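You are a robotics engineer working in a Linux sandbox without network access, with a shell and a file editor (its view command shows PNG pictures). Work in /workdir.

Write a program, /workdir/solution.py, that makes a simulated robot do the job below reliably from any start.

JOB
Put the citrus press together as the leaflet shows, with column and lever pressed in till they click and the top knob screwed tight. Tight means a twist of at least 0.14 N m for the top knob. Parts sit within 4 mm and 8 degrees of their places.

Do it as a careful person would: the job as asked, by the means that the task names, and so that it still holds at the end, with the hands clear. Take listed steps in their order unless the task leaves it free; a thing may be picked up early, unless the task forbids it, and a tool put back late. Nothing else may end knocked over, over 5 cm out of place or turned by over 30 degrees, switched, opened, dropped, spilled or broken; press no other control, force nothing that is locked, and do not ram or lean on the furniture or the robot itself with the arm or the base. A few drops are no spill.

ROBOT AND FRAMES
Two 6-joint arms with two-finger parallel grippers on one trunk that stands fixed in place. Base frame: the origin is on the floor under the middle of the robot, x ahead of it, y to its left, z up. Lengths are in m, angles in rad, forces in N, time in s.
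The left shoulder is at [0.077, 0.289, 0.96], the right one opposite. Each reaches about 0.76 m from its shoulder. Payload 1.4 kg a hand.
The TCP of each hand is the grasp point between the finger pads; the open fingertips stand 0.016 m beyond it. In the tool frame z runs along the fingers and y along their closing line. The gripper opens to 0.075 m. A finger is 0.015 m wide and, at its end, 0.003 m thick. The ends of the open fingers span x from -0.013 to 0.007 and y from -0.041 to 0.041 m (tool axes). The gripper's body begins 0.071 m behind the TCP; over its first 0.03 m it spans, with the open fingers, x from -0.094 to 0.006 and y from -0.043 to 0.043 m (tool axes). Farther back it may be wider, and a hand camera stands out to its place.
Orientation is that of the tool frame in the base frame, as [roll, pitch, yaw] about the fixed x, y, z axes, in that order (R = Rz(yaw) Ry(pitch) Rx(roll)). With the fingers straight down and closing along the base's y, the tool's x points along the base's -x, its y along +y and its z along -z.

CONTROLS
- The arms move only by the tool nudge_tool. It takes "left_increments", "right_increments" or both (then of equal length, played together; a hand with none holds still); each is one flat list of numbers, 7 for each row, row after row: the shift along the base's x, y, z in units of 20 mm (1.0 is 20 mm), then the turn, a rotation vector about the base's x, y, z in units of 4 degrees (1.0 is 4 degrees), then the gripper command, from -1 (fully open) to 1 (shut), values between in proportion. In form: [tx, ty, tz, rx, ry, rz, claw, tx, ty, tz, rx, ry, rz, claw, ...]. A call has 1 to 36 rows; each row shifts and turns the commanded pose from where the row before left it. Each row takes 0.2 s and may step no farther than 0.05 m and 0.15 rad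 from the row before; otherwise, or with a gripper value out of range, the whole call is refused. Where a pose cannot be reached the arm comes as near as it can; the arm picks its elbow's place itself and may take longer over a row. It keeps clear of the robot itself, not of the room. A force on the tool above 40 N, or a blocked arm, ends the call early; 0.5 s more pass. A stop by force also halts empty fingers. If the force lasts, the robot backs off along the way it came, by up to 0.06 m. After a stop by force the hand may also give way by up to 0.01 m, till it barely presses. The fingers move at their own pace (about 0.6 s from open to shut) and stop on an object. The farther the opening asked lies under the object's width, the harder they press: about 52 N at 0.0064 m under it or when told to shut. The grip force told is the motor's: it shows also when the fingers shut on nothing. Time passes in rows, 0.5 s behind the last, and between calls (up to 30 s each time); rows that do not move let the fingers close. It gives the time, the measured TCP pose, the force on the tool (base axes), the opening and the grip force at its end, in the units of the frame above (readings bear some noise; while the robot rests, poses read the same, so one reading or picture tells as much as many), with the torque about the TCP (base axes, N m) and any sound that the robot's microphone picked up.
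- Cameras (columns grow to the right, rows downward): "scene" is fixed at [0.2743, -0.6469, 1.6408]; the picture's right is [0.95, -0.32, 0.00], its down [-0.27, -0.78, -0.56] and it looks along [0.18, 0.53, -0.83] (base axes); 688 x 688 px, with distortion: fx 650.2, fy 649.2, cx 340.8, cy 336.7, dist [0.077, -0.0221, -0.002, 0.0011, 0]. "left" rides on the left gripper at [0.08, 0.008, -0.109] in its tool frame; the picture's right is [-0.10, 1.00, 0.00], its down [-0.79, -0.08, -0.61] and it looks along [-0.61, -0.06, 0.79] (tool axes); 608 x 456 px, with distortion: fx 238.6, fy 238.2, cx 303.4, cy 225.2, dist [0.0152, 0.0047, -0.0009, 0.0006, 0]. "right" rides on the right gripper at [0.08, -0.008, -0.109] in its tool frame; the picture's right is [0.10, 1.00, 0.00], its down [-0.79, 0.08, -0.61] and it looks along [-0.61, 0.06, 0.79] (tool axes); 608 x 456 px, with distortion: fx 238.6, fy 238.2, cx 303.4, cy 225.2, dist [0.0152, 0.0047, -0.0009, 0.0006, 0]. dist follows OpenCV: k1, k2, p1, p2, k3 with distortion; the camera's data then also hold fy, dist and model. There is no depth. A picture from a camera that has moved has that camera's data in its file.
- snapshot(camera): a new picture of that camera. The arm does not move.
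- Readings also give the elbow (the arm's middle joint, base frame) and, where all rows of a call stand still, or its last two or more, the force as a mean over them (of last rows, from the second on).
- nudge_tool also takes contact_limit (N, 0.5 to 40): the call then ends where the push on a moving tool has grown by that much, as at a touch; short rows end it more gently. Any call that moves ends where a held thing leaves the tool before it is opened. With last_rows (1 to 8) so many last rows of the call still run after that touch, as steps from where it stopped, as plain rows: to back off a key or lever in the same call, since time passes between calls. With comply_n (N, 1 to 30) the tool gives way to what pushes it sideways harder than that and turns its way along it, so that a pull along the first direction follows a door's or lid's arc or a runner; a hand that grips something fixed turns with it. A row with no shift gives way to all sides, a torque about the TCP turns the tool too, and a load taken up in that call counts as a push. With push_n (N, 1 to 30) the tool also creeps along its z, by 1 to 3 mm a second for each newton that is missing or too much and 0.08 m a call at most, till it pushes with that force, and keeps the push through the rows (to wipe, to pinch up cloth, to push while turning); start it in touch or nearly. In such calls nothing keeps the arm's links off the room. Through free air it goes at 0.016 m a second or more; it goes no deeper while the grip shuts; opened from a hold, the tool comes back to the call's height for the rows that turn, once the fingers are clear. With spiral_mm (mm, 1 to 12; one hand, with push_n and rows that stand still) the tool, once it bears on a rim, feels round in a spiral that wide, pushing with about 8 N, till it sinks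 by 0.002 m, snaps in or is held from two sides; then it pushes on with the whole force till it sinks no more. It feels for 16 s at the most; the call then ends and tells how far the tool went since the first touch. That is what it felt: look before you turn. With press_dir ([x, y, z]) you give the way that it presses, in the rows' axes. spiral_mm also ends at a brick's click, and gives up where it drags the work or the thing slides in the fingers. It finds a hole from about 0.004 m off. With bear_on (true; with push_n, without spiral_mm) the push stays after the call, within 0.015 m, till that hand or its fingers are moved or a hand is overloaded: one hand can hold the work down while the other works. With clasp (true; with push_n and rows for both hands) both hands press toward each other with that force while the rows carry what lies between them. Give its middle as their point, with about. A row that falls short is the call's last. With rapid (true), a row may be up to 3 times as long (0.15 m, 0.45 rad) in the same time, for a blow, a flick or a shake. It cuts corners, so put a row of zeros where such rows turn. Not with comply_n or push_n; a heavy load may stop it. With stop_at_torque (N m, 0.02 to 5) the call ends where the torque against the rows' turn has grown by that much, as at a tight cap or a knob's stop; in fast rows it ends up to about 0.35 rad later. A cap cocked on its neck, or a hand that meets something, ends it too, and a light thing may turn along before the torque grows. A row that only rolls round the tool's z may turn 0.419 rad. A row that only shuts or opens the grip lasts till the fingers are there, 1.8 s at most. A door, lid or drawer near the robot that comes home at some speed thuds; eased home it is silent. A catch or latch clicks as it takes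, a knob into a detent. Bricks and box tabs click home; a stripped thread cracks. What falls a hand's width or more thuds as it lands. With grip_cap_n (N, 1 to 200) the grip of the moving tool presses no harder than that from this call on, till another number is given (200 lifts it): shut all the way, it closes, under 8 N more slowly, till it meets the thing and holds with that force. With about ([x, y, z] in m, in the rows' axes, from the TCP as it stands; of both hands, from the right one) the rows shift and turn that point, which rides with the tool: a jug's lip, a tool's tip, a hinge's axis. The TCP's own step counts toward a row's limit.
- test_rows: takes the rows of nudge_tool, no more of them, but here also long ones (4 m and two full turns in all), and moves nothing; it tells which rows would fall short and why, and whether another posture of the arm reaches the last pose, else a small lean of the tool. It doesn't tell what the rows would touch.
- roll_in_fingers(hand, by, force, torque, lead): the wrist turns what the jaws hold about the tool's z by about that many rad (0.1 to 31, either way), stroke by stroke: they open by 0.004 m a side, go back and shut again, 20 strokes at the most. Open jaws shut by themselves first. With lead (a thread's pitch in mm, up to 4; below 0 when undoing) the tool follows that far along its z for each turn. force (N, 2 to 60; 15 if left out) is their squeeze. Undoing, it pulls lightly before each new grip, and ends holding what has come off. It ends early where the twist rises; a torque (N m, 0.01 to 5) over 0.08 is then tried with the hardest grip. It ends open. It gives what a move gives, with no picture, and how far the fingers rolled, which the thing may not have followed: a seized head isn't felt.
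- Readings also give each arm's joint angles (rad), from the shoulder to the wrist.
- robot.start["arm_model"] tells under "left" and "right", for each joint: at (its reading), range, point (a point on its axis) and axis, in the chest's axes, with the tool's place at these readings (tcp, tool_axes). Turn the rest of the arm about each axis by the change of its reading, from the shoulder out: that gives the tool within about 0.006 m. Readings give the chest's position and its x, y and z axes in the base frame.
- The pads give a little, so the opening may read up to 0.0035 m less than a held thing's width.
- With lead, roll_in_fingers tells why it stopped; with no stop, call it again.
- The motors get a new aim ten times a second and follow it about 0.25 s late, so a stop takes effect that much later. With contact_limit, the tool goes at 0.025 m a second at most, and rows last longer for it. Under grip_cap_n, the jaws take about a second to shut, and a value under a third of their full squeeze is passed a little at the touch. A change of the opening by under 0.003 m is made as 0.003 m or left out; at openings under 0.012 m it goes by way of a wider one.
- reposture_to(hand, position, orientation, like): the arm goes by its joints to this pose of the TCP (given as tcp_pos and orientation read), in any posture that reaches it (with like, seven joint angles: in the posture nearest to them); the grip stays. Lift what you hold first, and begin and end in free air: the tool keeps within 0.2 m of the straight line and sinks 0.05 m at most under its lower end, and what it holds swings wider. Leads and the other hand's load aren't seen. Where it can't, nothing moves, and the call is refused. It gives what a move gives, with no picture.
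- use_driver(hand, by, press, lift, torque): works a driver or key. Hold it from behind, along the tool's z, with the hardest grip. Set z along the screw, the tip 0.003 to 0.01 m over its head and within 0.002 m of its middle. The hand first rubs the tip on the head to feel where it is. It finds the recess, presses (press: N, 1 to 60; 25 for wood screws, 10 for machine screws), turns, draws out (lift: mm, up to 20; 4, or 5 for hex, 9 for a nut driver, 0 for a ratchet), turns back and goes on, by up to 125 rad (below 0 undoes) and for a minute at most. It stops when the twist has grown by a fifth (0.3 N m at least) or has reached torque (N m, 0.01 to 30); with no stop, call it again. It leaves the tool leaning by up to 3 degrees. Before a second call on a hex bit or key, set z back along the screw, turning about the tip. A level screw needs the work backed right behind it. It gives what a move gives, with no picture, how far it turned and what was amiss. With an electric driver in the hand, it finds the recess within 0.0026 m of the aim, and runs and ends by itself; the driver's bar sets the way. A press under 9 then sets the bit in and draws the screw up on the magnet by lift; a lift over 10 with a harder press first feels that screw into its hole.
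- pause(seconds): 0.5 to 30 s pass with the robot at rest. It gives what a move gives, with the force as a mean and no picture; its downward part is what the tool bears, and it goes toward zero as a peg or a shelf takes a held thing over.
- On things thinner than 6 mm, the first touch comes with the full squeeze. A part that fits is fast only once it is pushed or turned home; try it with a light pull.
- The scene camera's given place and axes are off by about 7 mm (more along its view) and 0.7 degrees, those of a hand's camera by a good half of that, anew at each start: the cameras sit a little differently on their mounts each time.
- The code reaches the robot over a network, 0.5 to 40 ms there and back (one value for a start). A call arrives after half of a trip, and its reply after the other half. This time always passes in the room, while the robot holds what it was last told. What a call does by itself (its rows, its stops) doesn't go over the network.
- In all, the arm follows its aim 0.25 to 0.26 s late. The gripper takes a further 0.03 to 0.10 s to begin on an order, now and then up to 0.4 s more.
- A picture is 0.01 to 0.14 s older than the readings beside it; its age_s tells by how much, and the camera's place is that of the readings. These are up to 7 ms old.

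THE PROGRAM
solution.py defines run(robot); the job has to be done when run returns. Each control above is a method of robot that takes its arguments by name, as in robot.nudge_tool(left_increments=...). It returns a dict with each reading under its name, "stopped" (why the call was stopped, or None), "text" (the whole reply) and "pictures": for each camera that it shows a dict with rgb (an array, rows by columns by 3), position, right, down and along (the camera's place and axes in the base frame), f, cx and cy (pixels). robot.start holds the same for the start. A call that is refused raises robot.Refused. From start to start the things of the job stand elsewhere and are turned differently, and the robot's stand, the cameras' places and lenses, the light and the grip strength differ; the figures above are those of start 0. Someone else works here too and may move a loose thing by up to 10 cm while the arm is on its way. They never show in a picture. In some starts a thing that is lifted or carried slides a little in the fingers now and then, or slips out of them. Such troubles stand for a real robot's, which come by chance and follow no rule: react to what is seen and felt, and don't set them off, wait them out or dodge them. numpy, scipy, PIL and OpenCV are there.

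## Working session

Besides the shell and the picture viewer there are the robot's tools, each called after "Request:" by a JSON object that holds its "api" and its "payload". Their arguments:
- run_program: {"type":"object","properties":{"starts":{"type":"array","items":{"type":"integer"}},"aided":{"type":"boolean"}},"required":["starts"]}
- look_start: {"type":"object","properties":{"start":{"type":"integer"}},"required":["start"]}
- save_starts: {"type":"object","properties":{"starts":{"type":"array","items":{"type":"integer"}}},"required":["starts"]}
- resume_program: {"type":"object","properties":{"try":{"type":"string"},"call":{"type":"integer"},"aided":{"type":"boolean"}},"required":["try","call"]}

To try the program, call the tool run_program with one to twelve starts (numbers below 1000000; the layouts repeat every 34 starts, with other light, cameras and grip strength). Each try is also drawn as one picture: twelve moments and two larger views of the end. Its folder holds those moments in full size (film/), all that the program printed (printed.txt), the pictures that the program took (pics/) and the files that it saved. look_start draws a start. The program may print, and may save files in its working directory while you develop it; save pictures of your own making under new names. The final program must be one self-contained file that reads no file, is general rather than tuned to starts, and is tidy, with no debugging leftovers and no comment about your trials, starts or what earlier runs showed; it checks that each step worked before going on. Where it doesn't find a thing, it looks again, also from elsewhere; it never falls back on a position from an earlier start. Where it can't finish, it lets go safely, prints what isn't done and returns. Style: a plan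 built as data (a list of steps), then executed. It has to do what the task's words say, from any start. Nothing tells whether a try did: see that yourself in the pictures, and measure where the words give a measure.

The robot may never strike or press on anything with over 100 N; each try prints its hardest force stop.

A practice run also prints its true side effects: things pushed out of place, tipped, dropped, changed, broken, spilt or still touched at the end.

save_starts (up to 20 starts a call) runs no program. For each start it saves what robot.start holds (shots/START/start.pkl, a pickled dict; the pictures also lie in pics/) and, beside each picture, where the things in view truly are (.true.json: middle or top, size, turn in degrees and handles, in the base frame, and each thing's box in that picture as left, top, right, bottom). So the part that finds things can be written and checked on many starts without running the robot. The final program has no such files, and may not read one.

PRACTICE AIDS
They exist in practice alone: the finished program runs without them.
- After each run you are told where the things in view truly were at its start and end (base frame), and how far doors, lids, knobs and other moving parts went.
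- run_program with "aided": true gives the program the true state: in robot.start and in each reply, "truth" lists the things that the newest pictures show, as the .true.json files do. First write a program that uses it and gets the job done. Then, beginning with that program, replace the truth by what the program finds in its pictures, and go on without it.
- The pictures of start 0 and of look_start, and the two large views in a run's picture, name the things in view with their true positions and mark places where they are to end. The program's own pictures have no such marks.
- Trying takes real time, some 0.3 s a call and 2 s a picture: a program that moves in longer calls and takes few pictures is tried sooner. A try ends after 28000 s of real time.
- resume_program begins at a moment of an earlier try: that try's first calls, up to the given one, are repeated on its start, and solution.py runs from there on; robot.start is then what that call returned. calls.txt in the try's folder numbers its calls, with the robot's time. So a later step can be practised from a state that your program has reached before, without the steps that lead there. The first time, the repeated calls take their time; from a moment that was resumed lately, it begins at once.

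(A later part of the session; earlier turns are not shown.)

```bash
cd /workdir; cat src/c_hand.py src/d_arm.py src/e_parts.py
```

```text
# ---------------------------------------------------------------- the gripper as the cameras see it

def finger_loft(side, carries_slide, opening=0.0):
    """One finger in the tool frame; its sections are z, inner y, outer y and rear x."""
    root = [(-67.5, 5.2, 22.8, -85), (-48.9, 3.7, 22.8, -75)] if carries_slide else [
        (-60.5, 5.2, 25, -85), (-52.3, 5.1, 24.9, -75)]
    rings = []
    for z, inner, outer, rear in root + [(-30, 1.63, 15.35, -45.3), (-10.6, 0.53, 7.28, -28.9), (16, -0.36, 2.6, -5.2)]:
        ring = np.array([(6.8, inner, z), (6.8, outer, z), (rear, outer if z < -55 else inner + 2.6, z), (rear, inner, z)])
        rings.append(((ring + (0, opening / 2, 0)) * [1, side, 1])[::side])
    return capped(rings)


@lru_cache(None)
def gripper_meshes(hand, opening):
    """The fingers at an opening in mm, and the rest of the gripper."""
    side = 1 if hand == "left" else -1
    blocks = [(8, 19.9, -1.4, side * (opening / 2 - 14.9), -75.5, -62.4), (40, 40.2, -41.2, 2.9 * side, -110, -68.9),
              (48, 48, -46, 0, -105, -72)]
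    return (Mesh(*(finger_loft(s, s == side, opening) for s in (-1, 1))),
            Mesh(*(capped([oblong(hx, hy, 0, z, x, y, facets=1) for z in heights]) for hx, hy, x, y, *heights in blocks)))


# ---------------------------------------------------------------- the arms' geometry

SHOULDER = {"left": np.array([0.06, 0.3, 0.96]), "right": np.array([0.06, -0.3, 0.96])}
UPPER_ARM, FOREARM, FOREARM_BEND, WRIST = 0.264, np.hypot(0.245, 0.06), np.arctan2(0.245, 0.06), 0.074
FLANGE = np.array([0.044, 0.0, 0.1663])
JOINT_LOW = np.array([-2.0, -1.2, 0.4, -1.536, -1.536, -2.059])
JOINT_HIGH = np.array([2.0, 2.059, 3.054, 1.536, 1.536, 2.059])
LENS = np.array([0.08, 0.0, -0.109])
FULL_OPEN = 0.075


def turning(axis, angle):
    c, s = np.cos(angle), np.sin(angle)
    out = np.zeros(np.shape(angle) + (3, 3))
    i, j = (axis + 1) % 3, (axis + 2) % 3
    out[..., axis, axis], out[..., i, i], out[..., j, j], out[..., j, i], out[..., i, j] = 1, c, c, s, -s
    return out


def skeleton(hand, q):
    """For joint angles of any batch shape: the places of shoulder, elbow and wrist joints, two link axes and the tool."""
    q = np.moveaxis(np.asarray(q, float), -1, 0)
    swing = turning(2, q[0])
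    fore = q[1] + q[2] - np.pi / 2
    pitched = swing @ turning(1, fore + q[3])

    def leaning(angle):
        return swing[..., 0] * np.sin(angle)[..., None] + UP * np.cos(angle)[..., None]

    shoulder = SHOULDER[hand] + 0.02 * swing[..., 0]
    elbow = shoulder + UPPER_ARM * leaning(q[1])
    wrist = elbow + FOREARM * leaning(fore + FOREARM_BEND)
    knuckle = wrist + WRIST * pitched[..., 0]
    tool = np.zeros(q.shape[1:] + (4, 4))
    tool[..., :3, :3] = pitched @ turning(2, q[4]) @ turning(0, q[5]) @ turning(1, np.pi / 2)
    tool[..., :3, 3], tool[..., 3, 3] = knuckle + tool[..., :3, :3] @ FLANGE, 1
    return shoulder, elbow, wrist, knuckle, leaning(fore), pitched[..., 2], tool


def forward(hand, q):
    return skeleton(hand, q)[-1]


def backward(hand, tool):
    """The joint angles for tool poses of any batch shape; NaN where the arm is too short."""
    axes = tool[..., :3, :3]
    x, y, z = np.moveaxis(tool[..., :3, 3] - axes @ FLANGE - SHOULDER[hand], -1, 0)
    swing = np.arctan2(y, x)
    local = turning(2, -swing) @ axes
    yaw = np.arcsin(np.clip(local[..., 1, 2], -1, 1))
    pitch = np.arctan2(-local[..., 2, 2], local[..., 0, 2])
    roll = np.arctan2(local[..., 1, 0], local[..., 1, 1])
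    out, up = np.hypot(x, y) - 0.02 - WRIST * np.cos(pitch), z + WRIST * np.sin(pitch)
    cosine = (out * out + up * up - UPPER_ARM ** 2 - FOREARM ** 2) / (2 * UPPER_ARM * FOREARM)
    bend = np.arccos(np.where(abs(cosine) <= 1, cosine, np.nan))
    lift = np.arctan2(out, up) - np.arctan2(FOREARM * np.sin(bend), UPPER_ARM + FOREARM * np.cos(bend))
    elbow = bend - FOREARM_BEND + np.pi / 2
    return np.stack([swing, lift, elbow, wrap(pitch - lift - elbow + np.pi / 2), yaw, roll], -1)


def leeway(q):
    """How far the tightest joint is from its stop; negative where the pose can't be taken."""
    return np.nan_to_num(np.minimum(q - JOINT_LOW, JOINT_HIGH - q).min(-1), nan=-1.0)


def jacobian(hand, q):
    tools = forward(hand, q + np.vstack([np.zeros(6), np.eye(6) * 1e-5]))
    return np.array([twist_between(tools[0], T) for T in tools[1:]]).T / 1e-5


def aimed(azimuth, tilt):
    """Tool axes with the fingers down, leaning out by the tilt toward the azimuth; the camera is on the near side."""
    return turning(2, azimuth) @ turning(1, -np.asarray(tilt)) * [-1, 1, -1]


def placed(tool, points):
    """Points given in the tool frame, for tool poses of any batch shape."""
    return points @ np.swapaxes(tool[..., :3, :3], -1, -2) + tool[..., None, :3, 3]


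def link_balls(hand, q):
    """Balls that cover the links from the shoulder to the gripper's motor: centres and radii."""
    shoulder, elbow, wrist, knuckle, fore, yaw_axis, tool = skeleton(hand, q)
    crook = elbow + 0.055 * fore
    balls = [(shoulder + (elbow - shoulder) * u, 0.045) for u in np.linspace(0, 1, 7)]
    balls += [(crook + (wrist - crook) * u, 0.04) for u in np.linspace(0, 1, 7)]
    balls += [(knuckle + yaw_axis * d, 0.039) for d in (0.0, 0.035, 0.07)] + [((wrist + knuckle) / 2 + yaw_axis * 0.035, 0.042)]
    balls += [(knuckle + tool[..., :3, 2] * d, 0.037) for d in (0.025, 0.05)]
    return np.stack([c for c, _ in balls], -2), np.array([r for _, r in balls])


def holding_torques(hand, q, load):
    """What gravity asks of the joints, with a load in kg at the fingers."""
    shoulder, elbow, wrist, knuckle, _, yaw_axis, tool = skeleton(hand, q)
    pitch_axis = turning(2, q[..., 0])[..., 1]
    masses = [(1.3, (shoulder + elbow) / 2), (1.0, (elbow + wrist) / 2), (0.5, (wrist + knuckle) / 2),
              (0.9, knuckle + 0.056 * tool[..., :3, 2]), (load, tool[..., :3, 3])]
    torques = [sum(m * (np.cross(at - joint, -9.81 * UP) * axis).sum(-1) for m, at in masses[i:]) for i, (joint, axis)
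               in enumerate([(shoulder, pitch_axis), (elbow, pitch_axis), (wrist, pitch_axis), (knuckle, yaw_axis)])]
    return np.stack([0 * torques[0], *torques, 0 * torques[0]], -1)


def nominal_mount(hand):
    side = 1 if hand == "left" else -1
    along = unit(np.array([-0.6093, -0.0598 * side, 0.7907]))
    down = unit(np.cross(along, (-0.0976 * side, 0.9952, 0)))
    return pose(LENS + (0, 0.008 * side, 0), np.c_[np.cross(down, along), down, along])


def finger_outline(z):
    """At a depth along the fingers (mm): the rear edge's x, and how far the inner and outer faces stand off."""
    depths = (-67, -52, -30, -11, 16)
    return (np.interp(z, depths, values) for values in
            ((-88, -71, -47, -27.6, -5.4), (5.2, 4.5, 2.3, 0.5, 0), (25, 24.6, 15.3, 7.3, 2.6)))


def finger_points(depths):
    points = []
    for z in depths:
        rear, inner, outer = finger_outline(z)
        for u in np.linspace(0, 1, 4 if z > 8 else 6 if z > -8 else 8):
            points += [(6.8 + u * (rear - 6.8), y, z) for y in (inner, outer + u * (inner + 2.6 - outer))]
    return np.array(points) * MM


@lru_cache(None)
def gripper_balls(opening, fine):
    """Points on the fingers, the gripper's body and its camera in the tool frame, and a radius for each."""
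    finger = finger_points((16, 12.5, 9, 5, 1, -3, -8, -13, -19, -26, -34, -43, -54, -66) if fine else (16, 2, -25, -60))
    finger = (finger if fine else finger[np.r_[0:2, 6:10, 18:22, 34:38, 50:52]]) + (0, opening / 2, 0)
    wide = max(0.043, opening / 2 + 0.025)
    body = [(x, y, -0.071) for x in np.linspace(-0.094, 0.006, 11 if fine else 3) for y in np.linspace(-0.043, 0.043, 11 if fine else 7)]
    body += [(x, y, z) for x in (-0.094, -0.044, 0.006) for y in (-wide, -0.02, 0, 0.02, wide) for z in (-0.075, -0.101)[:1 + fine]]
    mount = nominal_mount("left")
    camera = carry(mount, list(itertools.product((-0.011, 0.011), (-0.011, 0.011), (-0.025, -0.003))))
    camera = np.vstack([camera, camera * (1, -1, 1)])
    bar = [(x, 0, -0.124) for x in np.linspace(0, 0.085, 7)]
    points = np.vstack([finger, finger * (1, -1, 1), body, camera, bar])
    return points, np.r_[np.zeros(len(points) - 23), np.full(16, 0.003), np.full(7, 0.009)]


# ---------------------------------------------------------------- the parts (in mm; z up as mounted, y from cup to column)

class Pinch:
    """Two opposite faces to take a part by: the closing line's turn about z, their middle, distance and extent."""

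    def __init__(self, width, heights, across=0.0, at=(0, 0), turn=0.0, cost=0.0):
        self.width, self.heights, self.across, self.cost = width * MM, heights, across, cost
        self.frame = shift(at[0] * MM, at[1] * MM) @ rot_z(turn * DEG - np.pi / 2)

    def grasps(self, part):
        """Tool poses in the part's frame, and for each a cost that grows as the hold gets weaker."""
        low, high = self.heights
        patch = np.array([(x, z) for x in np.linspace(-self.across, self.across, 1 + int(self.across))
                          for z in np.linspace(low, high, 1 + int((high - low) / 1.5))])
        spots = np.array([(x, z) for x in np.arange(-self.across - 14, self.across + 14.1, 2)
                          for z in np.arange(low - 10, high + 14.1, max(2, (high - low) / 20))])
        weight_at = carry(inv(self.frame), part.balance)[[0, 2]] / MM
        pulls = [(0, 0)] + [(k * np.cos(a), k * np.sin(a)) for a in np.arange(8) * np.pi / 4 for k in (0.02, 0.12)]
        tools, costs = [], []
        for azimuth, tilt in itertools.product((0, np.pi), np.arange(-180, 180, 5) * DEG):
            axes = aimed(azimuth, tilt)
            x, z = np.moveaxis((patch - spots[:, None]) @ axes[::2, ::2], 2, 0)
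            touch = (z < 14) & (z > -11) & (x < 5.3) & (x > next(finger_outline(z)) + 2)
            count = touch.sum(1) + 1e-9
            middle = touch @ patch / count[:, None]
            spread = np.sqrt(np.maximum(touch @ (patch ** 2).sum(1) / count - (middle ** 2).sum(1), 1e-6))
            cost = (2 + 0.15 * part.mass * np.linalg.norm(middle - weight_at, axis=1)) / spread + self.cost
            fit = np.flatnonzero((spread > 1.6) & (cost < 3))
            poses = np.tile(pose(axes=axes), (len(fit), 1, 1))
            poses[:, ::2, 3] = spots[fit] * MM
            poses = self.frame @ poses
            free = np.ones(len(fit), bool)
            for extra, margin in ((0.012, 0.002), (0.005, 0.0002)):
                balls, _ = gripper_balls(round(self.width + extra, 4), True)
                free[free] = part.solid.distance(placed(poses[free], balls)).min(1, initial=1) > margin
            if free.any():
                best = np.unique((cost[fit][free, None] + spots[fit][free] @ np.transpose(pulls)).argmin(0))
                tools.append(poses[free][best])
                costs.append(cost[fit][free][best])
        return np.vstack(tools), np.concatenate(costs)


UPRIGHT, LYING = np.eye(4), rot_y(-np.pi / 2)


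class Part:
    def __init__(self, name, lofts, seat=None, pinches=(), turns=1, mass=0.05, balance=None, rests=(UPRIGHT,),
                 drawn=None, **looks):
        self.name, self.lofts, self.pinches, self.turns, self.mass = name, lofts, pinches, turns, mass
        self.mesh = Mesh(*(drawn or lofts), **looks)
        self.seat = seat and shift(*np.array(seat) * MM)
        self.balance = self.mesh.centre if balance is None else np.array(balance) * MM
        self.alike = np.array([rot_z(k * 2 * np.pi / turns) for k in range(turns)])
        self.rests = [shift(z=-carry(rest, self.mesh.points)[:, 2].min()) @ rest for rest in rests]

    @cached_property
    def solid(self):
        return Solid(self.lofts, cell=max(1.0, self.mesh.radius / 0.08 if self.mesh.radius > 0.11 else 0))

    @cached_property
    def hull(self):
        """Points about 8 mm apart over the part's surface."""
        shell = np.argwhere(abs(self.solid.grid) < 0.7 * self.solid.cell) * self.solid.cell + self.solid.low
        return shell[np.unique(np.round(shell / 0.008), axis=0, return_index=True)[1]]

    @cached_property
    def grasps(self):
        tools, costs = zip(*(pinch.grasps(self) for pinch in self.pinches))
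        widths = np.repeat([pinch.width for pinch in self.pinches], [len(c) for c in costs])
        return np.vstack(tools), np.concatenate(costs), widths


def base_lofts():
    plate = [ring * np.c_[1 - 0.00136 * (ring[:, 1] + 55), np.ones((len(ring), 2))]
             for ring in bevelled(59.9, 95, 30.4, 0, 17.9, 2.8, y=-55, facets=6, foot=6.4)]
    return [capped(plate), sleeve(20.3, 10.5, 0.8, 17.91, 45, 2.2, foot=0),
            lathe([(30.2, 17.91), (33, 17.91), (33, 22), (30.2, 22), (30.2, 17.91)], y=-80)]


def ring_lofts():
    return [sleeve(19, 10.5, 3, 0, 27, 3), lathe([(34.2, 0), (40.9, 0), (40.9, 19.7), (34.2, 19.7), (34.2, 0)], y=-80),
            capped(bevelled(7.8, 14, 1, 0.1, 20.7, 1, y=-29, foot=0))]


def head_lofts():
    dome = [(0, 0), (35, 0), (35, 11), (28.2, 22.5), (23.2, 32.8), (13.9, 39), (0, 41)]
    hub = [(0, 11.9), (10.7, 11.9), (10.7, 33.9), (5.7, 33.9), (5.7, 13), (0, 13)]
    return [sleeve(20, 10.5, 2, 0, 45, 3.2), capped(bevelled(7.9, 17.6, 2, 14.7, 35.4, 2, y=-32.6)), lathe(dome, y=-80),
            lathe(hub, x=38, facets=24), capped(bevelled(15.5, 10.9, 1, 0.2, 11.9, 1, x=33.5))]


def column_lofts():
    sections = ((8, 0), (10, 3), (10, 112), (9.78, 114), (9.78, 180), (10, 182), (10, 201), (8.1, 204))
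    return [capped([oblong(half, half, 0, z, facets=1) for half, z in sections]),
            lathe([(0, 204.01), (3.7, 204.01), (3.7, 216), (0, 216)], facets=16)]


def leaflet_lofts():
    return [capped([oblong(210, 96.5, 0, 0, facets=1), oblong(210, 1, 0, 265, y=40, facets=1)])]


PARTS = {part.name: part for part in [
    Part("base", base_lofts(), (0, 0, 0), [Pinch(40.6, (24, 42), 17, turn=turn) for turn in (0, 90)], mass=0),
    Part("column", column_lofts(), (0, 0, 18), [Pinch(20, (70, 135), 9), Pinch(20, (20, 190), 9, cost=0.5)],
         turns=4, mass=0.23, rests=[LYING], grain=4, fold=0.9),
    Part("cup", [lathe([(0, 0), (27.9, 0), (27.8, 52), (27, 52), (27, 1.6), (0, 1.6)])], (0, -80, 18),
         [Pinch(56, (16, 51))], turns=24, mass=0.12),
    Part("spacer", [sleeve(15, 10.5, 2, 0, 40, 2)], (0, 0, 45), [Pinch(30, (2, 38), 12.5)], turns=4, mass=0.12),
    Part("ring arm", ring_lofts(), (0, 0, 85),
         [Pinch(38, (3, 24), 16)] + [Pinch(7, (2, 19), at=(37.5 * np.sin(a * DEG), -80 - 37.5 * np.cos(a * DEG)),
                                           turn=a + 90, cost=0.4) for a in (-120, -90, -45, 0, 45, 90, 120)],
         mass=0.25, balance=(0, -40, 11)),
    Part("funnel", [lathe([(13.8, 0), (14.4, 0), (14.4, 7.9), (32.6, 15.7), (39.4, 27), (39.4, 42), (38.4, 42), (38.4, 29.3),
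                           (31.9, 29.3), (31.9, 16.7), (13.8, 8.3), (13.8, 0)])], (0, -80, 78),
         [Pinch(2, (31, 42), at=(38.9, 0))], turns=24),
    Part("strainer", [lathe([(0, 0), (35.5, 0), (35.5, 2.5), (25, 2.5), (24.6, 13), (21.5, 25), (11.7, 36), (0, 42)])],
         (0, -80, 108), [Pinch(49, (4, 17))], turns=24),
    Part("spring", [lathe([(15.5, 0), (18, 0), (18, 48), (15.5, 48), (15.5, 0)])], (0, 0, 112), [Pinch(36, (2, 46))], turns=24,
         drawn=[wire(16.65, 0.85, *coil) for coil in ((6.5, 2.2, 47.2), (1, 1.21, 1.21), (1, 46.79, 46.79))]),
    Part("head", head_lofts(), (0, 0, 160),
         [Pinch(40, (3, 42), 17, turn=turn) for turn in (0, 90)] + [Pinch(16, (16, 33), 14, at=(0, -35))],
         mass=0.35, balance=(4, -40, 20)),
    Part("buffer", [sleeve(17.1, 10.5, 3.4, 0, 16, 3)], (0, 0, 205), [Pinch(34, (2.5, 13.5), 13.5)], turns=4),
    Part("knob", [lathe([(4.3, 0), (11.9, 0), (11.9, 8.5), (18.3, 8.5), (18.3, 20.4), (15.5, 24), (0, 24), (0, 14), (4.3, 14),
                         (4.3, 0)])], (0, 0, 222), [Pinch(36, (9, 21))], turns=24),
    Part("lever", [lathe([(0, 0), (4.6, 0), (4.6, 69.7), (9.1, 69.7), (10.9, 74.3), (10.9, 136), (7.4, 142), (0, 142)], facets=24)],
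         (38, 0, 173), [Pinch(21.8, (75, 120)), Pinch(9.6, (40, 68), cost=0.3)], turns=36, mass=0.1, rests=[LYING]),
    Part("leaflet", leaflet_lofts()),
]}
```

```bash
cd /workdir; cat src/f_belief.py src/g_room.py src/g_ways.py
```

```text
# ---------------------------------------------------------------- what the robot believes

class ArmModel:
    """Where the tool truly is for given joint readings: joint offsets, sag, and offsets of shoulder and tool."""

    OFFSET, SAG, FOOT, TOOL, WANDER = (slice(6 * k, 6 * k + 6) for k in range(5))
    EXPECTED = np.r_[np.zeros(6), 0, 0.001, 0.0006, 0.007, 0.007, 0, np.zeros(18)]
    DOUBT = np.r_[np.array([1, 1.2, 1.2, 3, 2.5, 3]) * DEG, 1e-6, 0.001, 0.001, 0.003, 0.004, 1e-6,
                  np.array([7, 7, 7]) * MM, np.array([0.5, 0.5, 0.5]) * DEG,
                  np.array([1, 1, 1]) * MM, np.array([0.25, 0.25, 0.25]) * DEG,
                  np.array([0.6, 0.6, 0.6]) * MM, np.array([0.16, 0.16, 0.16]) * DEG]

    def __init__(self, hand):
        self.hand, self.errors, self.q = hand, self.EXPECTED.copy(), None
        self.mass = self.load = 0.0

    def ends(self):
        foot = shift(*SHOULDER[self.hand])
        return nudged(foot, self.errors[self.FOOT]) @ inv(foot), nudged(np.eye(4), self.errors[self.TOOL] + self.errors[self.WANDER])

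    def bent(self, q):
        return self.errors[self.OFFSET] + self.errors[self.SAG] * holding_torques(self.hand, q, self.load)

    def tool(self, q):
        foot, tip = self.ends()
        return foot @ forward(self.hand, q + self.bent(q)) @ tip

    def joints(self, tool):
        foot, tip = self.ends()
        q = backward(self.hand, inv(foot) @ tool @ inv(tip))
        return q - self.bent(q - self.errors[self.OFFSET])

    def slopes(self):
        """How the tool's twist depends on the errors, in the present posture."""
        tool, joints = self.tool(self.q), jacobian(self.hand, self.q + self.bent(self.q))
        axes = np.kron(np.eye(2), tool[:3, :3])
        return np.hstack([joints, joints * holding_torques(self.hand, self.q, self.load),
                          lever_arm(tool[:3, 3] - SHOULDER[self.hand]), axes, axes])


class Belief:
    """One Kalman filter over the arms' errors and the poses of cameras and parts, each relative to what carries it."""

    def __init__(self):
        self.arms = {hand: ArmModel(hand) for hand in HANDS}
        self.index = {hand: slice(30 * k, 30 * k + 30) for k, hand in enumerate(HANDS)}
        names = ["left camera", "right camera", "scene camera", *PARTS]
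        self.index.update({name: slice(60 + 6 * k, 66 + 6 * k) for k, name in enumerate(names)})
        self.doubt = np.diag(np.r_[ArmModel.DOUBT, ArmModel.DOUBT, np.ones(6 * len(names))] ** 2)
        self.local, self.carrier = {}, {}

    def put(self, name, local, doubt, carrier=None):
        at = self.index[name]
        self.doubt[at], self.doubt[:, at] = 0, 0
        self.doubt[at, at] = doubt
        self.local[name], self.carrier[name] = local, carrier

    def forget(self, name):
        self.local.pop(name, None)
        self.carrier.pop(name, None)

    def loosen(self, name, doubt):
        """Admit that the thing may have shifted; the doubt is given in the base's axes."""
        axes = np.kron(np.eye(2), self.pose(self.carrier[name])[:3, :3])
        self.doubt[self.index[name], self.index[name]] += axes.T @ doubt @ axes

    def parts(self, carrier="any"):
        return [name for name in self.local if name in PARTS and carrier in ("any", self.carrier[name])]

    def pose(self, name):
        if name is None:
            return np.eye(4)
        if name in HANDS:
            return self.arms[name].tool(self.arms[name].q)
        return self.pose(self.carrier[name]) @ self.local[name]

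    def slopes(self, name, point):
        """How the twist of the thing about the point depends on the filter's state."""
        out = np.zeros((6, len(self.doubt)))
        while name is not None:
            own = (self.arms[name].slopes() if name in HANDS else
                   np.kron(np.eye(2), self.pose(self.carrier[name])[:3, :3]))
            out[:, self.index[name]] = lever_arm(point - self.pose(name)[:3, 3]) @ own
            name = self.carrier.get(name)
        return out

    def between(self, name, other, point=None):
        """Slopes and doubt of the thing's twist as seen from the other."""
        point = self.pose(name)[:3, 3] if point is None else point
        slopes = self.slopes(name, point) - self.slopes(other, point)
        return slopes, slopes @ self.doubt @ slopes.T + spread_of(0.01, 0.002)

    def hand_over(self, name, carrier):
        """From now on the thing rides on the carrier (None: the table)."""
        slopes, _ = self.between(name, carrier)
        change = np.eye(len(self.doubt))
        change[self.index[name]] = np.kron(np.eye(2), self.pose(carrier)[:3, :3].T) @ slopes
        self.doubt = change @ self.doubt @ change.T
        self.local[name], self.carrier[name] = inv(self.pose(carrier)) @ self.pose(name), carrier

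    def moved(self, hand, q):
        arm = self.arms[hand]
        kept = 1.0 if arm.q is None else np.exp(-np.linalg.norm(q - arm.q) / 1.2)
        at = np.arange(len(self.doubt))[self.index[hand]][arm.WANDER]
        self.doubt[at] *= kept
        self.doubt[:, at] *= kept
        self.doubt[at, at] += (1 - kept ** 2) * arm.DOUBT[arm.WANDER] ** 2
        arm.errors[arm.WANDER] *= kept
        arm.q = q

    def learn(self, slopes, doubt, twist, left):
        """Take in that a twist of the given doubt has turned out as told, with so much doubt left."""
        gain = self.doubt @ slopes.T @ np.linalg.inv(doubt)
        self.doubt = self.doubt - gain @ (doubt - left) @ gain.T
        self.doubt = (self.doubt + self.doubt.T) / 2
        step = gain @ twist
        for hand, arm in self.arms.items():
            arm.errors += step[self.index[hand]]
        for name in self.local:
            self.local[name] = nudged(self.local[name], step[self.index[name]])

    def pin(self, name, other, T, noise):
        """Take in that the thing stands at T, in the base frame, to within the noise."""
        slopes, doubt = self.between(name, other)
        gain = doubt @ np.linalg.inv(doubt + noise)
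        self.learn(slopes, doubt, gain @ twist_between(self.pose(name), T), doubt - gain @ doubt)

    def sight(self, view, name, need=0.33):
        """Fit one part in a picture and, if it is there, learn from it."""
        view.pose = self.pose(view.camera + " camera")
        covers = [(PARTS[other].mesh, self.pose(other)) for other in self.parts() if other != name]
        slopes, doubt = self.between(name, view.camera + " camera")
        fit = Fit(view, PARTS[name].mesh, self.pose(name), doubt, covers)
        fit.good = fit.support > need and fit.surprise < 5.5
        if fit.good:
            self.learn(slopes, doubt, fit.twist, fit.left)
        return fit


# ---------------------------------------------------------------- free space

SLAB = np.array([(-0.13, -0.45, 0.838), (0.154, 0.45, 0.896)])
MAST = np.array([(-0.09, -0.04, 0.89), (0.0, 0.04, 1.9)])
WORK_SPACE = np.array([(-0.4, -0.9, TABLE_TOP), (0.95, 0.9, 2.0)])
NEXT_TABLE = np.array([(0.1, 0.58, 0.0), (1.5, 1.5, 1.02)])
TRUNK = Mesh(*(capped([oblong(*(box[1] - box[0])[:2] / 2 / MM + 6, 0, z / MM, *box.mean(0)[:2] / MM, facets=1)
                       for z in np.linspace(*box[:, 2], 5)]) for box in (SLAB, MAST)))


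def box_distance(box, points):
    return np.linalg.norm(np.maximum(np.maximum(box[0] - points, points - box[1]), 0), axis=-1)


def arm_balls(belief, hand, opening, loaded=True):
    """Coarse balls over a whole arm, and what it holds."""
    arm = belief.arms[hand]
    centres, radii = link_balls(hand, arm.q + arm.bent(arm.q))
    wide = opening / 2
    own = [(-0.003, s * wide, 0.002, 0.017) for s in (-1, 1)] + [(-0.018, s * (wide + 0.004), -0.028, 0.028) for s in (-1, 1)]
    own += [(x, y, -0.072, 0.037) for x in (-0.02, -0.068) for y in (-0.028, 0.028)]
    own += [(0.089, 0, -0.121, 0.022), (0.055, 0, -0.124, 0.014), (0.025, 0, -0.124, 0.014)]
    centres, radii = [centres, carry(belief.pose(hand), np.array(own)[:, :3])], [radii, np.array(own)[:, 3]]
    for name in belief.parts(hand) if loaded else ():
        points = PARTS[name].hull[::6]
        centres.append(carry(belief.pose(name), points))
        radii.append(np.full(len(points), 0.012))
    return np.vstack(centres), np.concatenate(radii)


class Room:
    """Everything that one arm has to keep clear of."""

    def __init__(self, belief, hand, ignore=(), other_arm=None):
        self.arm, self.other_arm = belief.arms[hand], other_arm
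        self.things = [(PARTS[name], belief.pose(name)) for name in belief.parts()
                       if name not in ignore and belief.carrier[name] not in HANDS]
        self.load = [carry(belief.local[name], PARTS[name].hull) for name in belief.parts(hand) if name not in ignore]

    def to_things(self, points, radii=0.0, horizon=0.05):
        radii = np.broadcast_to(radii, points.shape[:-1])
        out = np.full(radii.shape, horizon)
        for part, T in self.things:
            centre = carry(T, part.mesh.centre)
            near = abs(points[..., 1] - centre[1]) < part.mesh.radius + horizon + radii
            near[near] = abs(points[near] - centre).max(-1) < part.mesh.radius + horizon + radii[near]
            out[near] = np.minimum(out[near], part.solid.distance(carry(inv(T), points[near])) - radii[near])
        return out.min(-1)

    def to_walls(self, points, radii):
        inside = np.minimum(points - WORK_SPACE[0], WORK_SPACE[1] - points).min(-1)
        return (np.minimum(inside, box_distance(NEXT_TABLE, points)) - radii).min(-1)

    def to_robot(self, points, radii):
        out = (np.minimum(box_distance(SLAB, points), box_distance(MAST, points)) - radii).min(-1)
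        return out if self.other_arm is None else np.minimum(out, self.to_balls(points, radii, *self.other_arm) - 0.02)

    @staticmethod
    def to_balls(points, radii, centres, sizes):
        squares = ((points ** 2).sum(-1)[..., None] + (centres ** 2).sum(-1)[..., None, :]
                   - 2 * points @ np.swapaxes(centres, -1, -2))
        return ((np.sqrt(np.maximum(squares, 0)) - sizes).min(-1) - radii).min(-1)

    def clearance(self, q, opening, fine=False):
        """The least distance of the arm, and its load, from anything, for joint angles of any batch shape."""
        hand, tool = self.arm.hand, self.arm.tool(q)
        links, sizes = link_balls(hand, q + self.arm.bent(q))
        rough, slack = gripper_balls(round(opening, 3), False)
        points, radii = gripper_balls(round(opening, 3), fine)
        points = np.vstack([points, *self.load])
        radii = np.r_[radii, np.zeros(len(points) - len(radii)), sizes[3:] + 0.006]
        points = np.concatenate([placed(tool, points), links[..., 3:, :]], -2)
        outline = np.concatenate([placed(tool, np.vstack([rough, *(load[::3] for load in self.load)])), links[..., 3:, :]], -2)
        widths = np.r_[slack, np.zeros(outline.shape[-2] - len(slack) - len(sizes[3:])), sizes[3:]]
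        as_read = placed(forward(hand, q), rough[:-23])
        foot = np.broadcast_to(SHOULDER[hand] - 0.035 * UP, links[..., :1, :].shape)
        return np.min([self.to_things(points, radii), self.to_walls(points, radii), self.to_robot(outline, widths),
                       box_distance(SLAB, as_read).min(-1) - 0.004,
                       self.to_balls(placed(tool, rough), slack, np.concatenate([foot, links[..., :6, :]], -2), 0.047)], 0)

    def route(self, start, goal, opening, margin=0.022):
        """Joint postures from start to goal whose straight joins are free; None if there is no way."""
        ends = np.array([start, goal])
        at_ends = np.minimum(self.clearance(ends, opening), margin) - 0.004
        tips = self.arm.tool(ends)[:, :3, 3]
        weights = np.array([0.5, 0.5, 0.35, 0.25, 0.22, 0.12])

        def free(a, b):
            q = np.linspace(a, b, 2 + int(abs(b - a) @ weights / 0.015))
            tip = self.arm.tool(q)[:, :3, 3]
            wanted = np.minimum(margin, (at_ends + 0.25 * np.linalg.norm(tip[:, None] - tips, axis=2)).min(1))
            return bool((self.clearance(q, opening) > wanted).all())

        def shortened(path):
            short = [0]
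            while short[-1] < len(path) - 1:
                short.append(next(k for k in range(len(path) - 1, short[-1], -1)
                                  if k == short[-1] + 1 or free(path[short[-1]], path[k])))
            return [path[k] for k in short]

        if free(start, goal):
            return [start, goal]
        chance = np.random.default_rng(1)
        trees = [[[start]], [[goal]]]
        for attempt in range(700):
            grown, other = trees[attempt % 2], trees[1 - attempt % 2]
            width = min(0.15 + attempt / 250, 1.0)
            lifted = start + chance.uniform() * (goal - start) - np.array([0, 0.8, 0.3, 0, 0, 0]) * width * chance.uniform()
            aim = np.clip(lifted + width * chance.normal(size=6), JOINT_LOW + 0.06, JOINT_HIGH - 0.06)
            stem = min(grown, key=lambda path: abs(aim - path[-1]) @ weights)
            aim = stem[-1] + (aim - stem[-1]) * min(1, chance.choice((0.06, 0.15, 0.4)) / (abs(aim - stem[-1]) @ weights))
            if free(stem[-1], aim):
                grown.append(stem + [aim])
                for twig in sorted(other, key=lambda path: abs(aim - path[-1]) @ weights + 0.03 * len(path))[:2]:
                    if free(aim, twig[-1]):
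                        path = grown[-1] + twig[::-1]
                        return shortened(path[::-1] if attempt % 2 else path)
        return None


# ---------------------------------------------------------------- choosing grasps

PICK_RISE, PICK_GAP, DROP_GAP = 0.06, 0.014, 0.010


def jaw_gap(width, extra):
    return min(FULL_OPEN, width + extra)


def raised(T, height):
    return shift(z=height) @ T


class Access:
    """What it costs one hand to go straight down to a part with each of some grasps, for each of some poses of the part."""

    def __init__(self, room, grasps, widths, poses, rise, extra, spare=0.06):
        self.room, self.grasps, self.widths, self.poses, self.extra = room, grasps, widths, poses, extra
        self.heights = np.linspace(0, rise, 3 + int(rise / 0.04))
        self.tools = poses[None] @ grasps[:, None]
        self.cost = np.full(self.tools.shape[:2], np.inf)
        self.stage = np.zeros(self.cost.shape, int)
        points, radii = gripper_balls(0.03, False)
        able = self.tools[..., 2, 2] < 0.1
        able[able] = (self.tools[able][:, 2, :3] @ points.T + self.tools[able][:, 2, 3:] - radii).min(1) > TABLE_TOP
        q = self.postures(self.tools[able], self.heights[[0, len(self.heights) // 2, -1]])
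        room_left = leeway(q).min(1)
        awkward = 3 * np.maximum(0.35 - room_left, 0) + 0.1 * np.nan_to_num(q[:, 0, 4:] ** 2).sum(1)
        self.cost[able] = np.where(room_left > spare, awkward, np.inf)

    def postures(self, tools, heights):
        return self.room.arm.joints(tools[:, None] + heights[:, None, None] * np.outer(np.eye(4)[2], np.eye(4)[3]))

    def firm_up(self, rows, columns):
        """Take these entries one stage further: a rough look at the lowest pose first, then a close one along the way."""
        stages = np.where(np.isfinite(self.cost[rows, columns]), self.stage[rows, columns], 2)
        stages[(stages == 1) & (np.cumsum(stages == 1) > 40)] = 2
        for width, fine in itertools.product(np.unique(self.widths[rows]), (0, 1)):
            chosen = (self.widths[rows] == width) & (stages == fine)
            at = rows[chosen], columns[chosen]
            if chosen.any():
                q = self.postures(self.tools[at], self.heights if fine else self.heights[:1])
                clear = self.room.clearance(q, jaw_gap(width, self.extra), bool(fine)).min(1)
                price = 2 * np.maximum(1 - clear / 0.014, 0) ** 2 if fine else 0
                self.cost[at] += np.where(clear > 0.002, price, np.inf)
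                self.stage[at] += 1


def cheapest_grasps(price, accesses, count=1):
    """The grasps with the least total cost over the accesses, fully checked, as rows and their totals."""
    for _ in range(80):
        total = price + sum(access.cost.min(1) for access in accesses)
        rows = np.argsort(total)[:400]
        rows = rows[np.isfinite(total[rows])]
        checked = np.ones(len(rows), bool)
        for access in accesses:
            checked &= access.stage[rows, access.cost[rows].argmin(1)] == 2
        if checked[:count].all():
            break
        for access in accesses:
            access.firm_up(rows, access.cost[rows].argmin(1))
    return rows[checked][:count], total[rows[checked][:count]]


@dataclass
class Leg:
    """One carry. The grasp is the tool's pose in the part's frame turned by `variant`, and so is the goal."""
    hand: str
    grasp: np.ndarray
    width: float
    variant: np.ndarray
    goal: np.ndarray
    cost: float
    final: bool


class Ways:
    """The ways to get one part to its seat: at once, or by way of a free spot on the table."""

    def __init__(self, belief, name, seat, rise, area, held=None):
        self.part, self.seat, self.area = PARTS[name], seat, area
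        self.rooms = {hand: Room(belief, hand, [name]) for hand in HANDS}
        self.rise, self.held, self.lies = rise, held, belief.pose(name)
        grasps, self.price, widths = self.part.grasps
        self.sinks = {hand: Access(room, grasps, widths, seat @ self.part.alike, rise, DROP_GAP) for hand, room in self.rooms.items()}
        self.sources = {hand: Access(room, grasps, widths, self.lies @ self.part.alike, PICK_RISE, PICK_GAP)
                        for hand, room in self.rooms.items() if not held}
        self.in_hand = held and inv(belief.local[name] @ held.variant)

    def best(self):
        direct = self.direct()
        if direct and direct.cost < 4:
            return direct
        legs = [leg for leg in (direct, self.by_table()) if leg]
        return min(legs, key=lambda leg: leg.cost, default=None)

    def leg(self, hand, row, goal, cost, final):
        if self.held:
            return Leg(hand, self.in_hand, self.held.width, self.held.variant, goal, cost, final)
        source = self.sources[hand]
        return Leg(hand, source.grasps[row], source.widths[row], self.part.alike[source.cost[row].argmin()], goal, cost, final)

    def held_access(self, poses, rise, spare):
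        return Access(self.rooms[self.held.hand], self.in_hand[None], np.array([self.held.width]), poses, rise, DROP_GAP, spare)

    def direct(self):
        legs = []
        for hand in [self.held.hand] if self.held else HANDS:
            sink = self.held_access(self.seat @ self.part.alike, self.rise, 0.02) if self.held else self.sinks[hand]
            found = cheapest_grasps(np.zeros(1), [sink]) if self.held else cheapest_grasps(self.price, [self.sources[hand], sink])
            legs += [self.leg(hand, row, sink.poses[sink.cost[row].argmin()], cost, True) for row, cost in zip(*found)]
        return min(legs, key=lambda leg: leg.cost, default=None)

    def spots(self, count=260):
        """Poses in which the part can rest clear of all else, each in several like variants, and a cost for each."""
        chance = np.random.default_rng(2)
        low, high = self.area.min(0), self.area.max(0)
        rest = self.part.rests[0]
        outline = carry(rest, self.part.hull[::3])
        middle = shift(*-carry(rest, self.part.balance)[:2])
        spots, costs = [], []
        for _ in range(12 * count):
            spot = shift(*chance.uniform(low, high), TABLE_TOP) @ rot_z(chance.uniform(-np.pi, np.pi)) @ middle
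            points = carry(spot, outline)
            if all(cv2.pointPolygonTest(self.area, tuple(p), False) > 0 for p in points[::5, :2]):
                free = self.rooms["left"].to_things(points)
                if free > 0.02:
                    spots.append(spot @ rest)
                    costs.append(25 * (0.05 - free))
            if len(spots) == count:
                break
        variants = self.part.alike[::max(1, self.part.turns // (4 if abs(rest[2, 2]) < 0.9 else 12))]
        return np.reshape(spots, (-1, 1, 4, 4)) @ variants, np.array(costs)

    def by_table(self):
        spots, crowding = self.spots()
        if not len(spots):
            return None
        poses = spots.reshape(-1, 4, 4)

        def onward(hand, end, rise, extra):
            rows, price = cheapest_grasps(self.price, [end], 120)
            return hand, rows, price, Access(self.rooms[hand], end.grasps[rows], end.widths[rows], poses, rise, extra)

        firsts = ([(self.held.hand, [0], np.zeros(1), self.held_access(poses, 0.04, 0.06))] if self.held else
                  [onward(hand, self.sources[hand], 0.04, DROP_GAP) for hand in HANDS])
        seconds = [onward(hand, self.sinks[hand], PICK_RISE, PICK_GAP) for hand in HANDS]
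        sides = [[option for option in side if len(option[1])] for side in (firsts, seconds)]
        if not all(sides):
            return None
        for _ in range(60):
            tables = [np.vstack([price[:, None] + access.cost for _, _, price, access in side]) for side in sides]
            tables = [table.reshape(len(table), len(spots), -1) for table in tables]
            total = crowding + sum(table.min((0, 2)) for table in tables)
            ranked = np.argsort(total)[:60]
            ranked = ranked[np.isfinite(total[ranked])]
            if not len(ranked):
                return None
            sure, chosen = True, []
            for side, table in zip(sides, tables):
                lines, variant = np.divmod(table[:, ranked].transpose(1, 0, 2).reshape(len(ranked), -1).argmin(1), spots.shape[1])
                columns = ranked * spots.shape[1] + variant
                for hand, rows, _, access in side:
                    mine = (lines >= 0) & (lines < len(rows))
                    if mine[0]:
                        sure &= access.stage[lines[0], columns[0]] == 2
                        chosen.append((hand, rows[lines[0]], poses[columns[0]]))
                    access.firm_up(lines[mine], columns[mine])
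                    lines = lines - len(rows)
            if sure:
                return self.leg(*chosen[0], total[ranked[0]] + 1, False)
        return None


@dataclass
class Sweep:
    """A grasp of an upright round part, and the headings between which the hand can swing it."""
    hand: str
    grasp: np.ndarray
    width: float
    first: float
    last: float

    def tool(self, place, angle):
        return pose(place) @ rot_z(angle) @ self.grasp


def widest_sweep(belief, name):
    """The best way to turn a part clockwise about its upright, stroke by stroke; None if there is none."""
    pace, options = 7.5 * DEG, []
    headings = np.array([pose(belief.pose(name)[:3, 3]) @ rot_z(k * pace) for k in range(48)])
    for hand in HANDS:
        room = Room(belief, hand, [name])
        for grasp, price, width in zip(*PARTS[name].grasps):
            q = room.arm.joints(headings @ grasp)
            able = (leeway(q) > 0.13) & (abs(q[:, 4]) < 1.15) & (grasp[2, 2] < -0.1)
            if price < 1.5 and able.sum() > 2:
                able[able] = room.clearance(q[able], jaw_gap(width, PICK_GAP)) > 0.006
                runs = ndimage.label(np.r_[able, able])[0]
                run = np.flatnonzero(runs == np.bincount(runs[runs > 0], minlength=2).argmax())[:40]
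                if able.sum() > 2 and len(run) > 2:
                    options.append((np.log(len(run)) - 0.5 * price, Sweep(hand, grasp, width, run[-1] * pace, run[0] * pace)))
    return max(options, key=lambda option: option[0], default=(0, None))[1]
```

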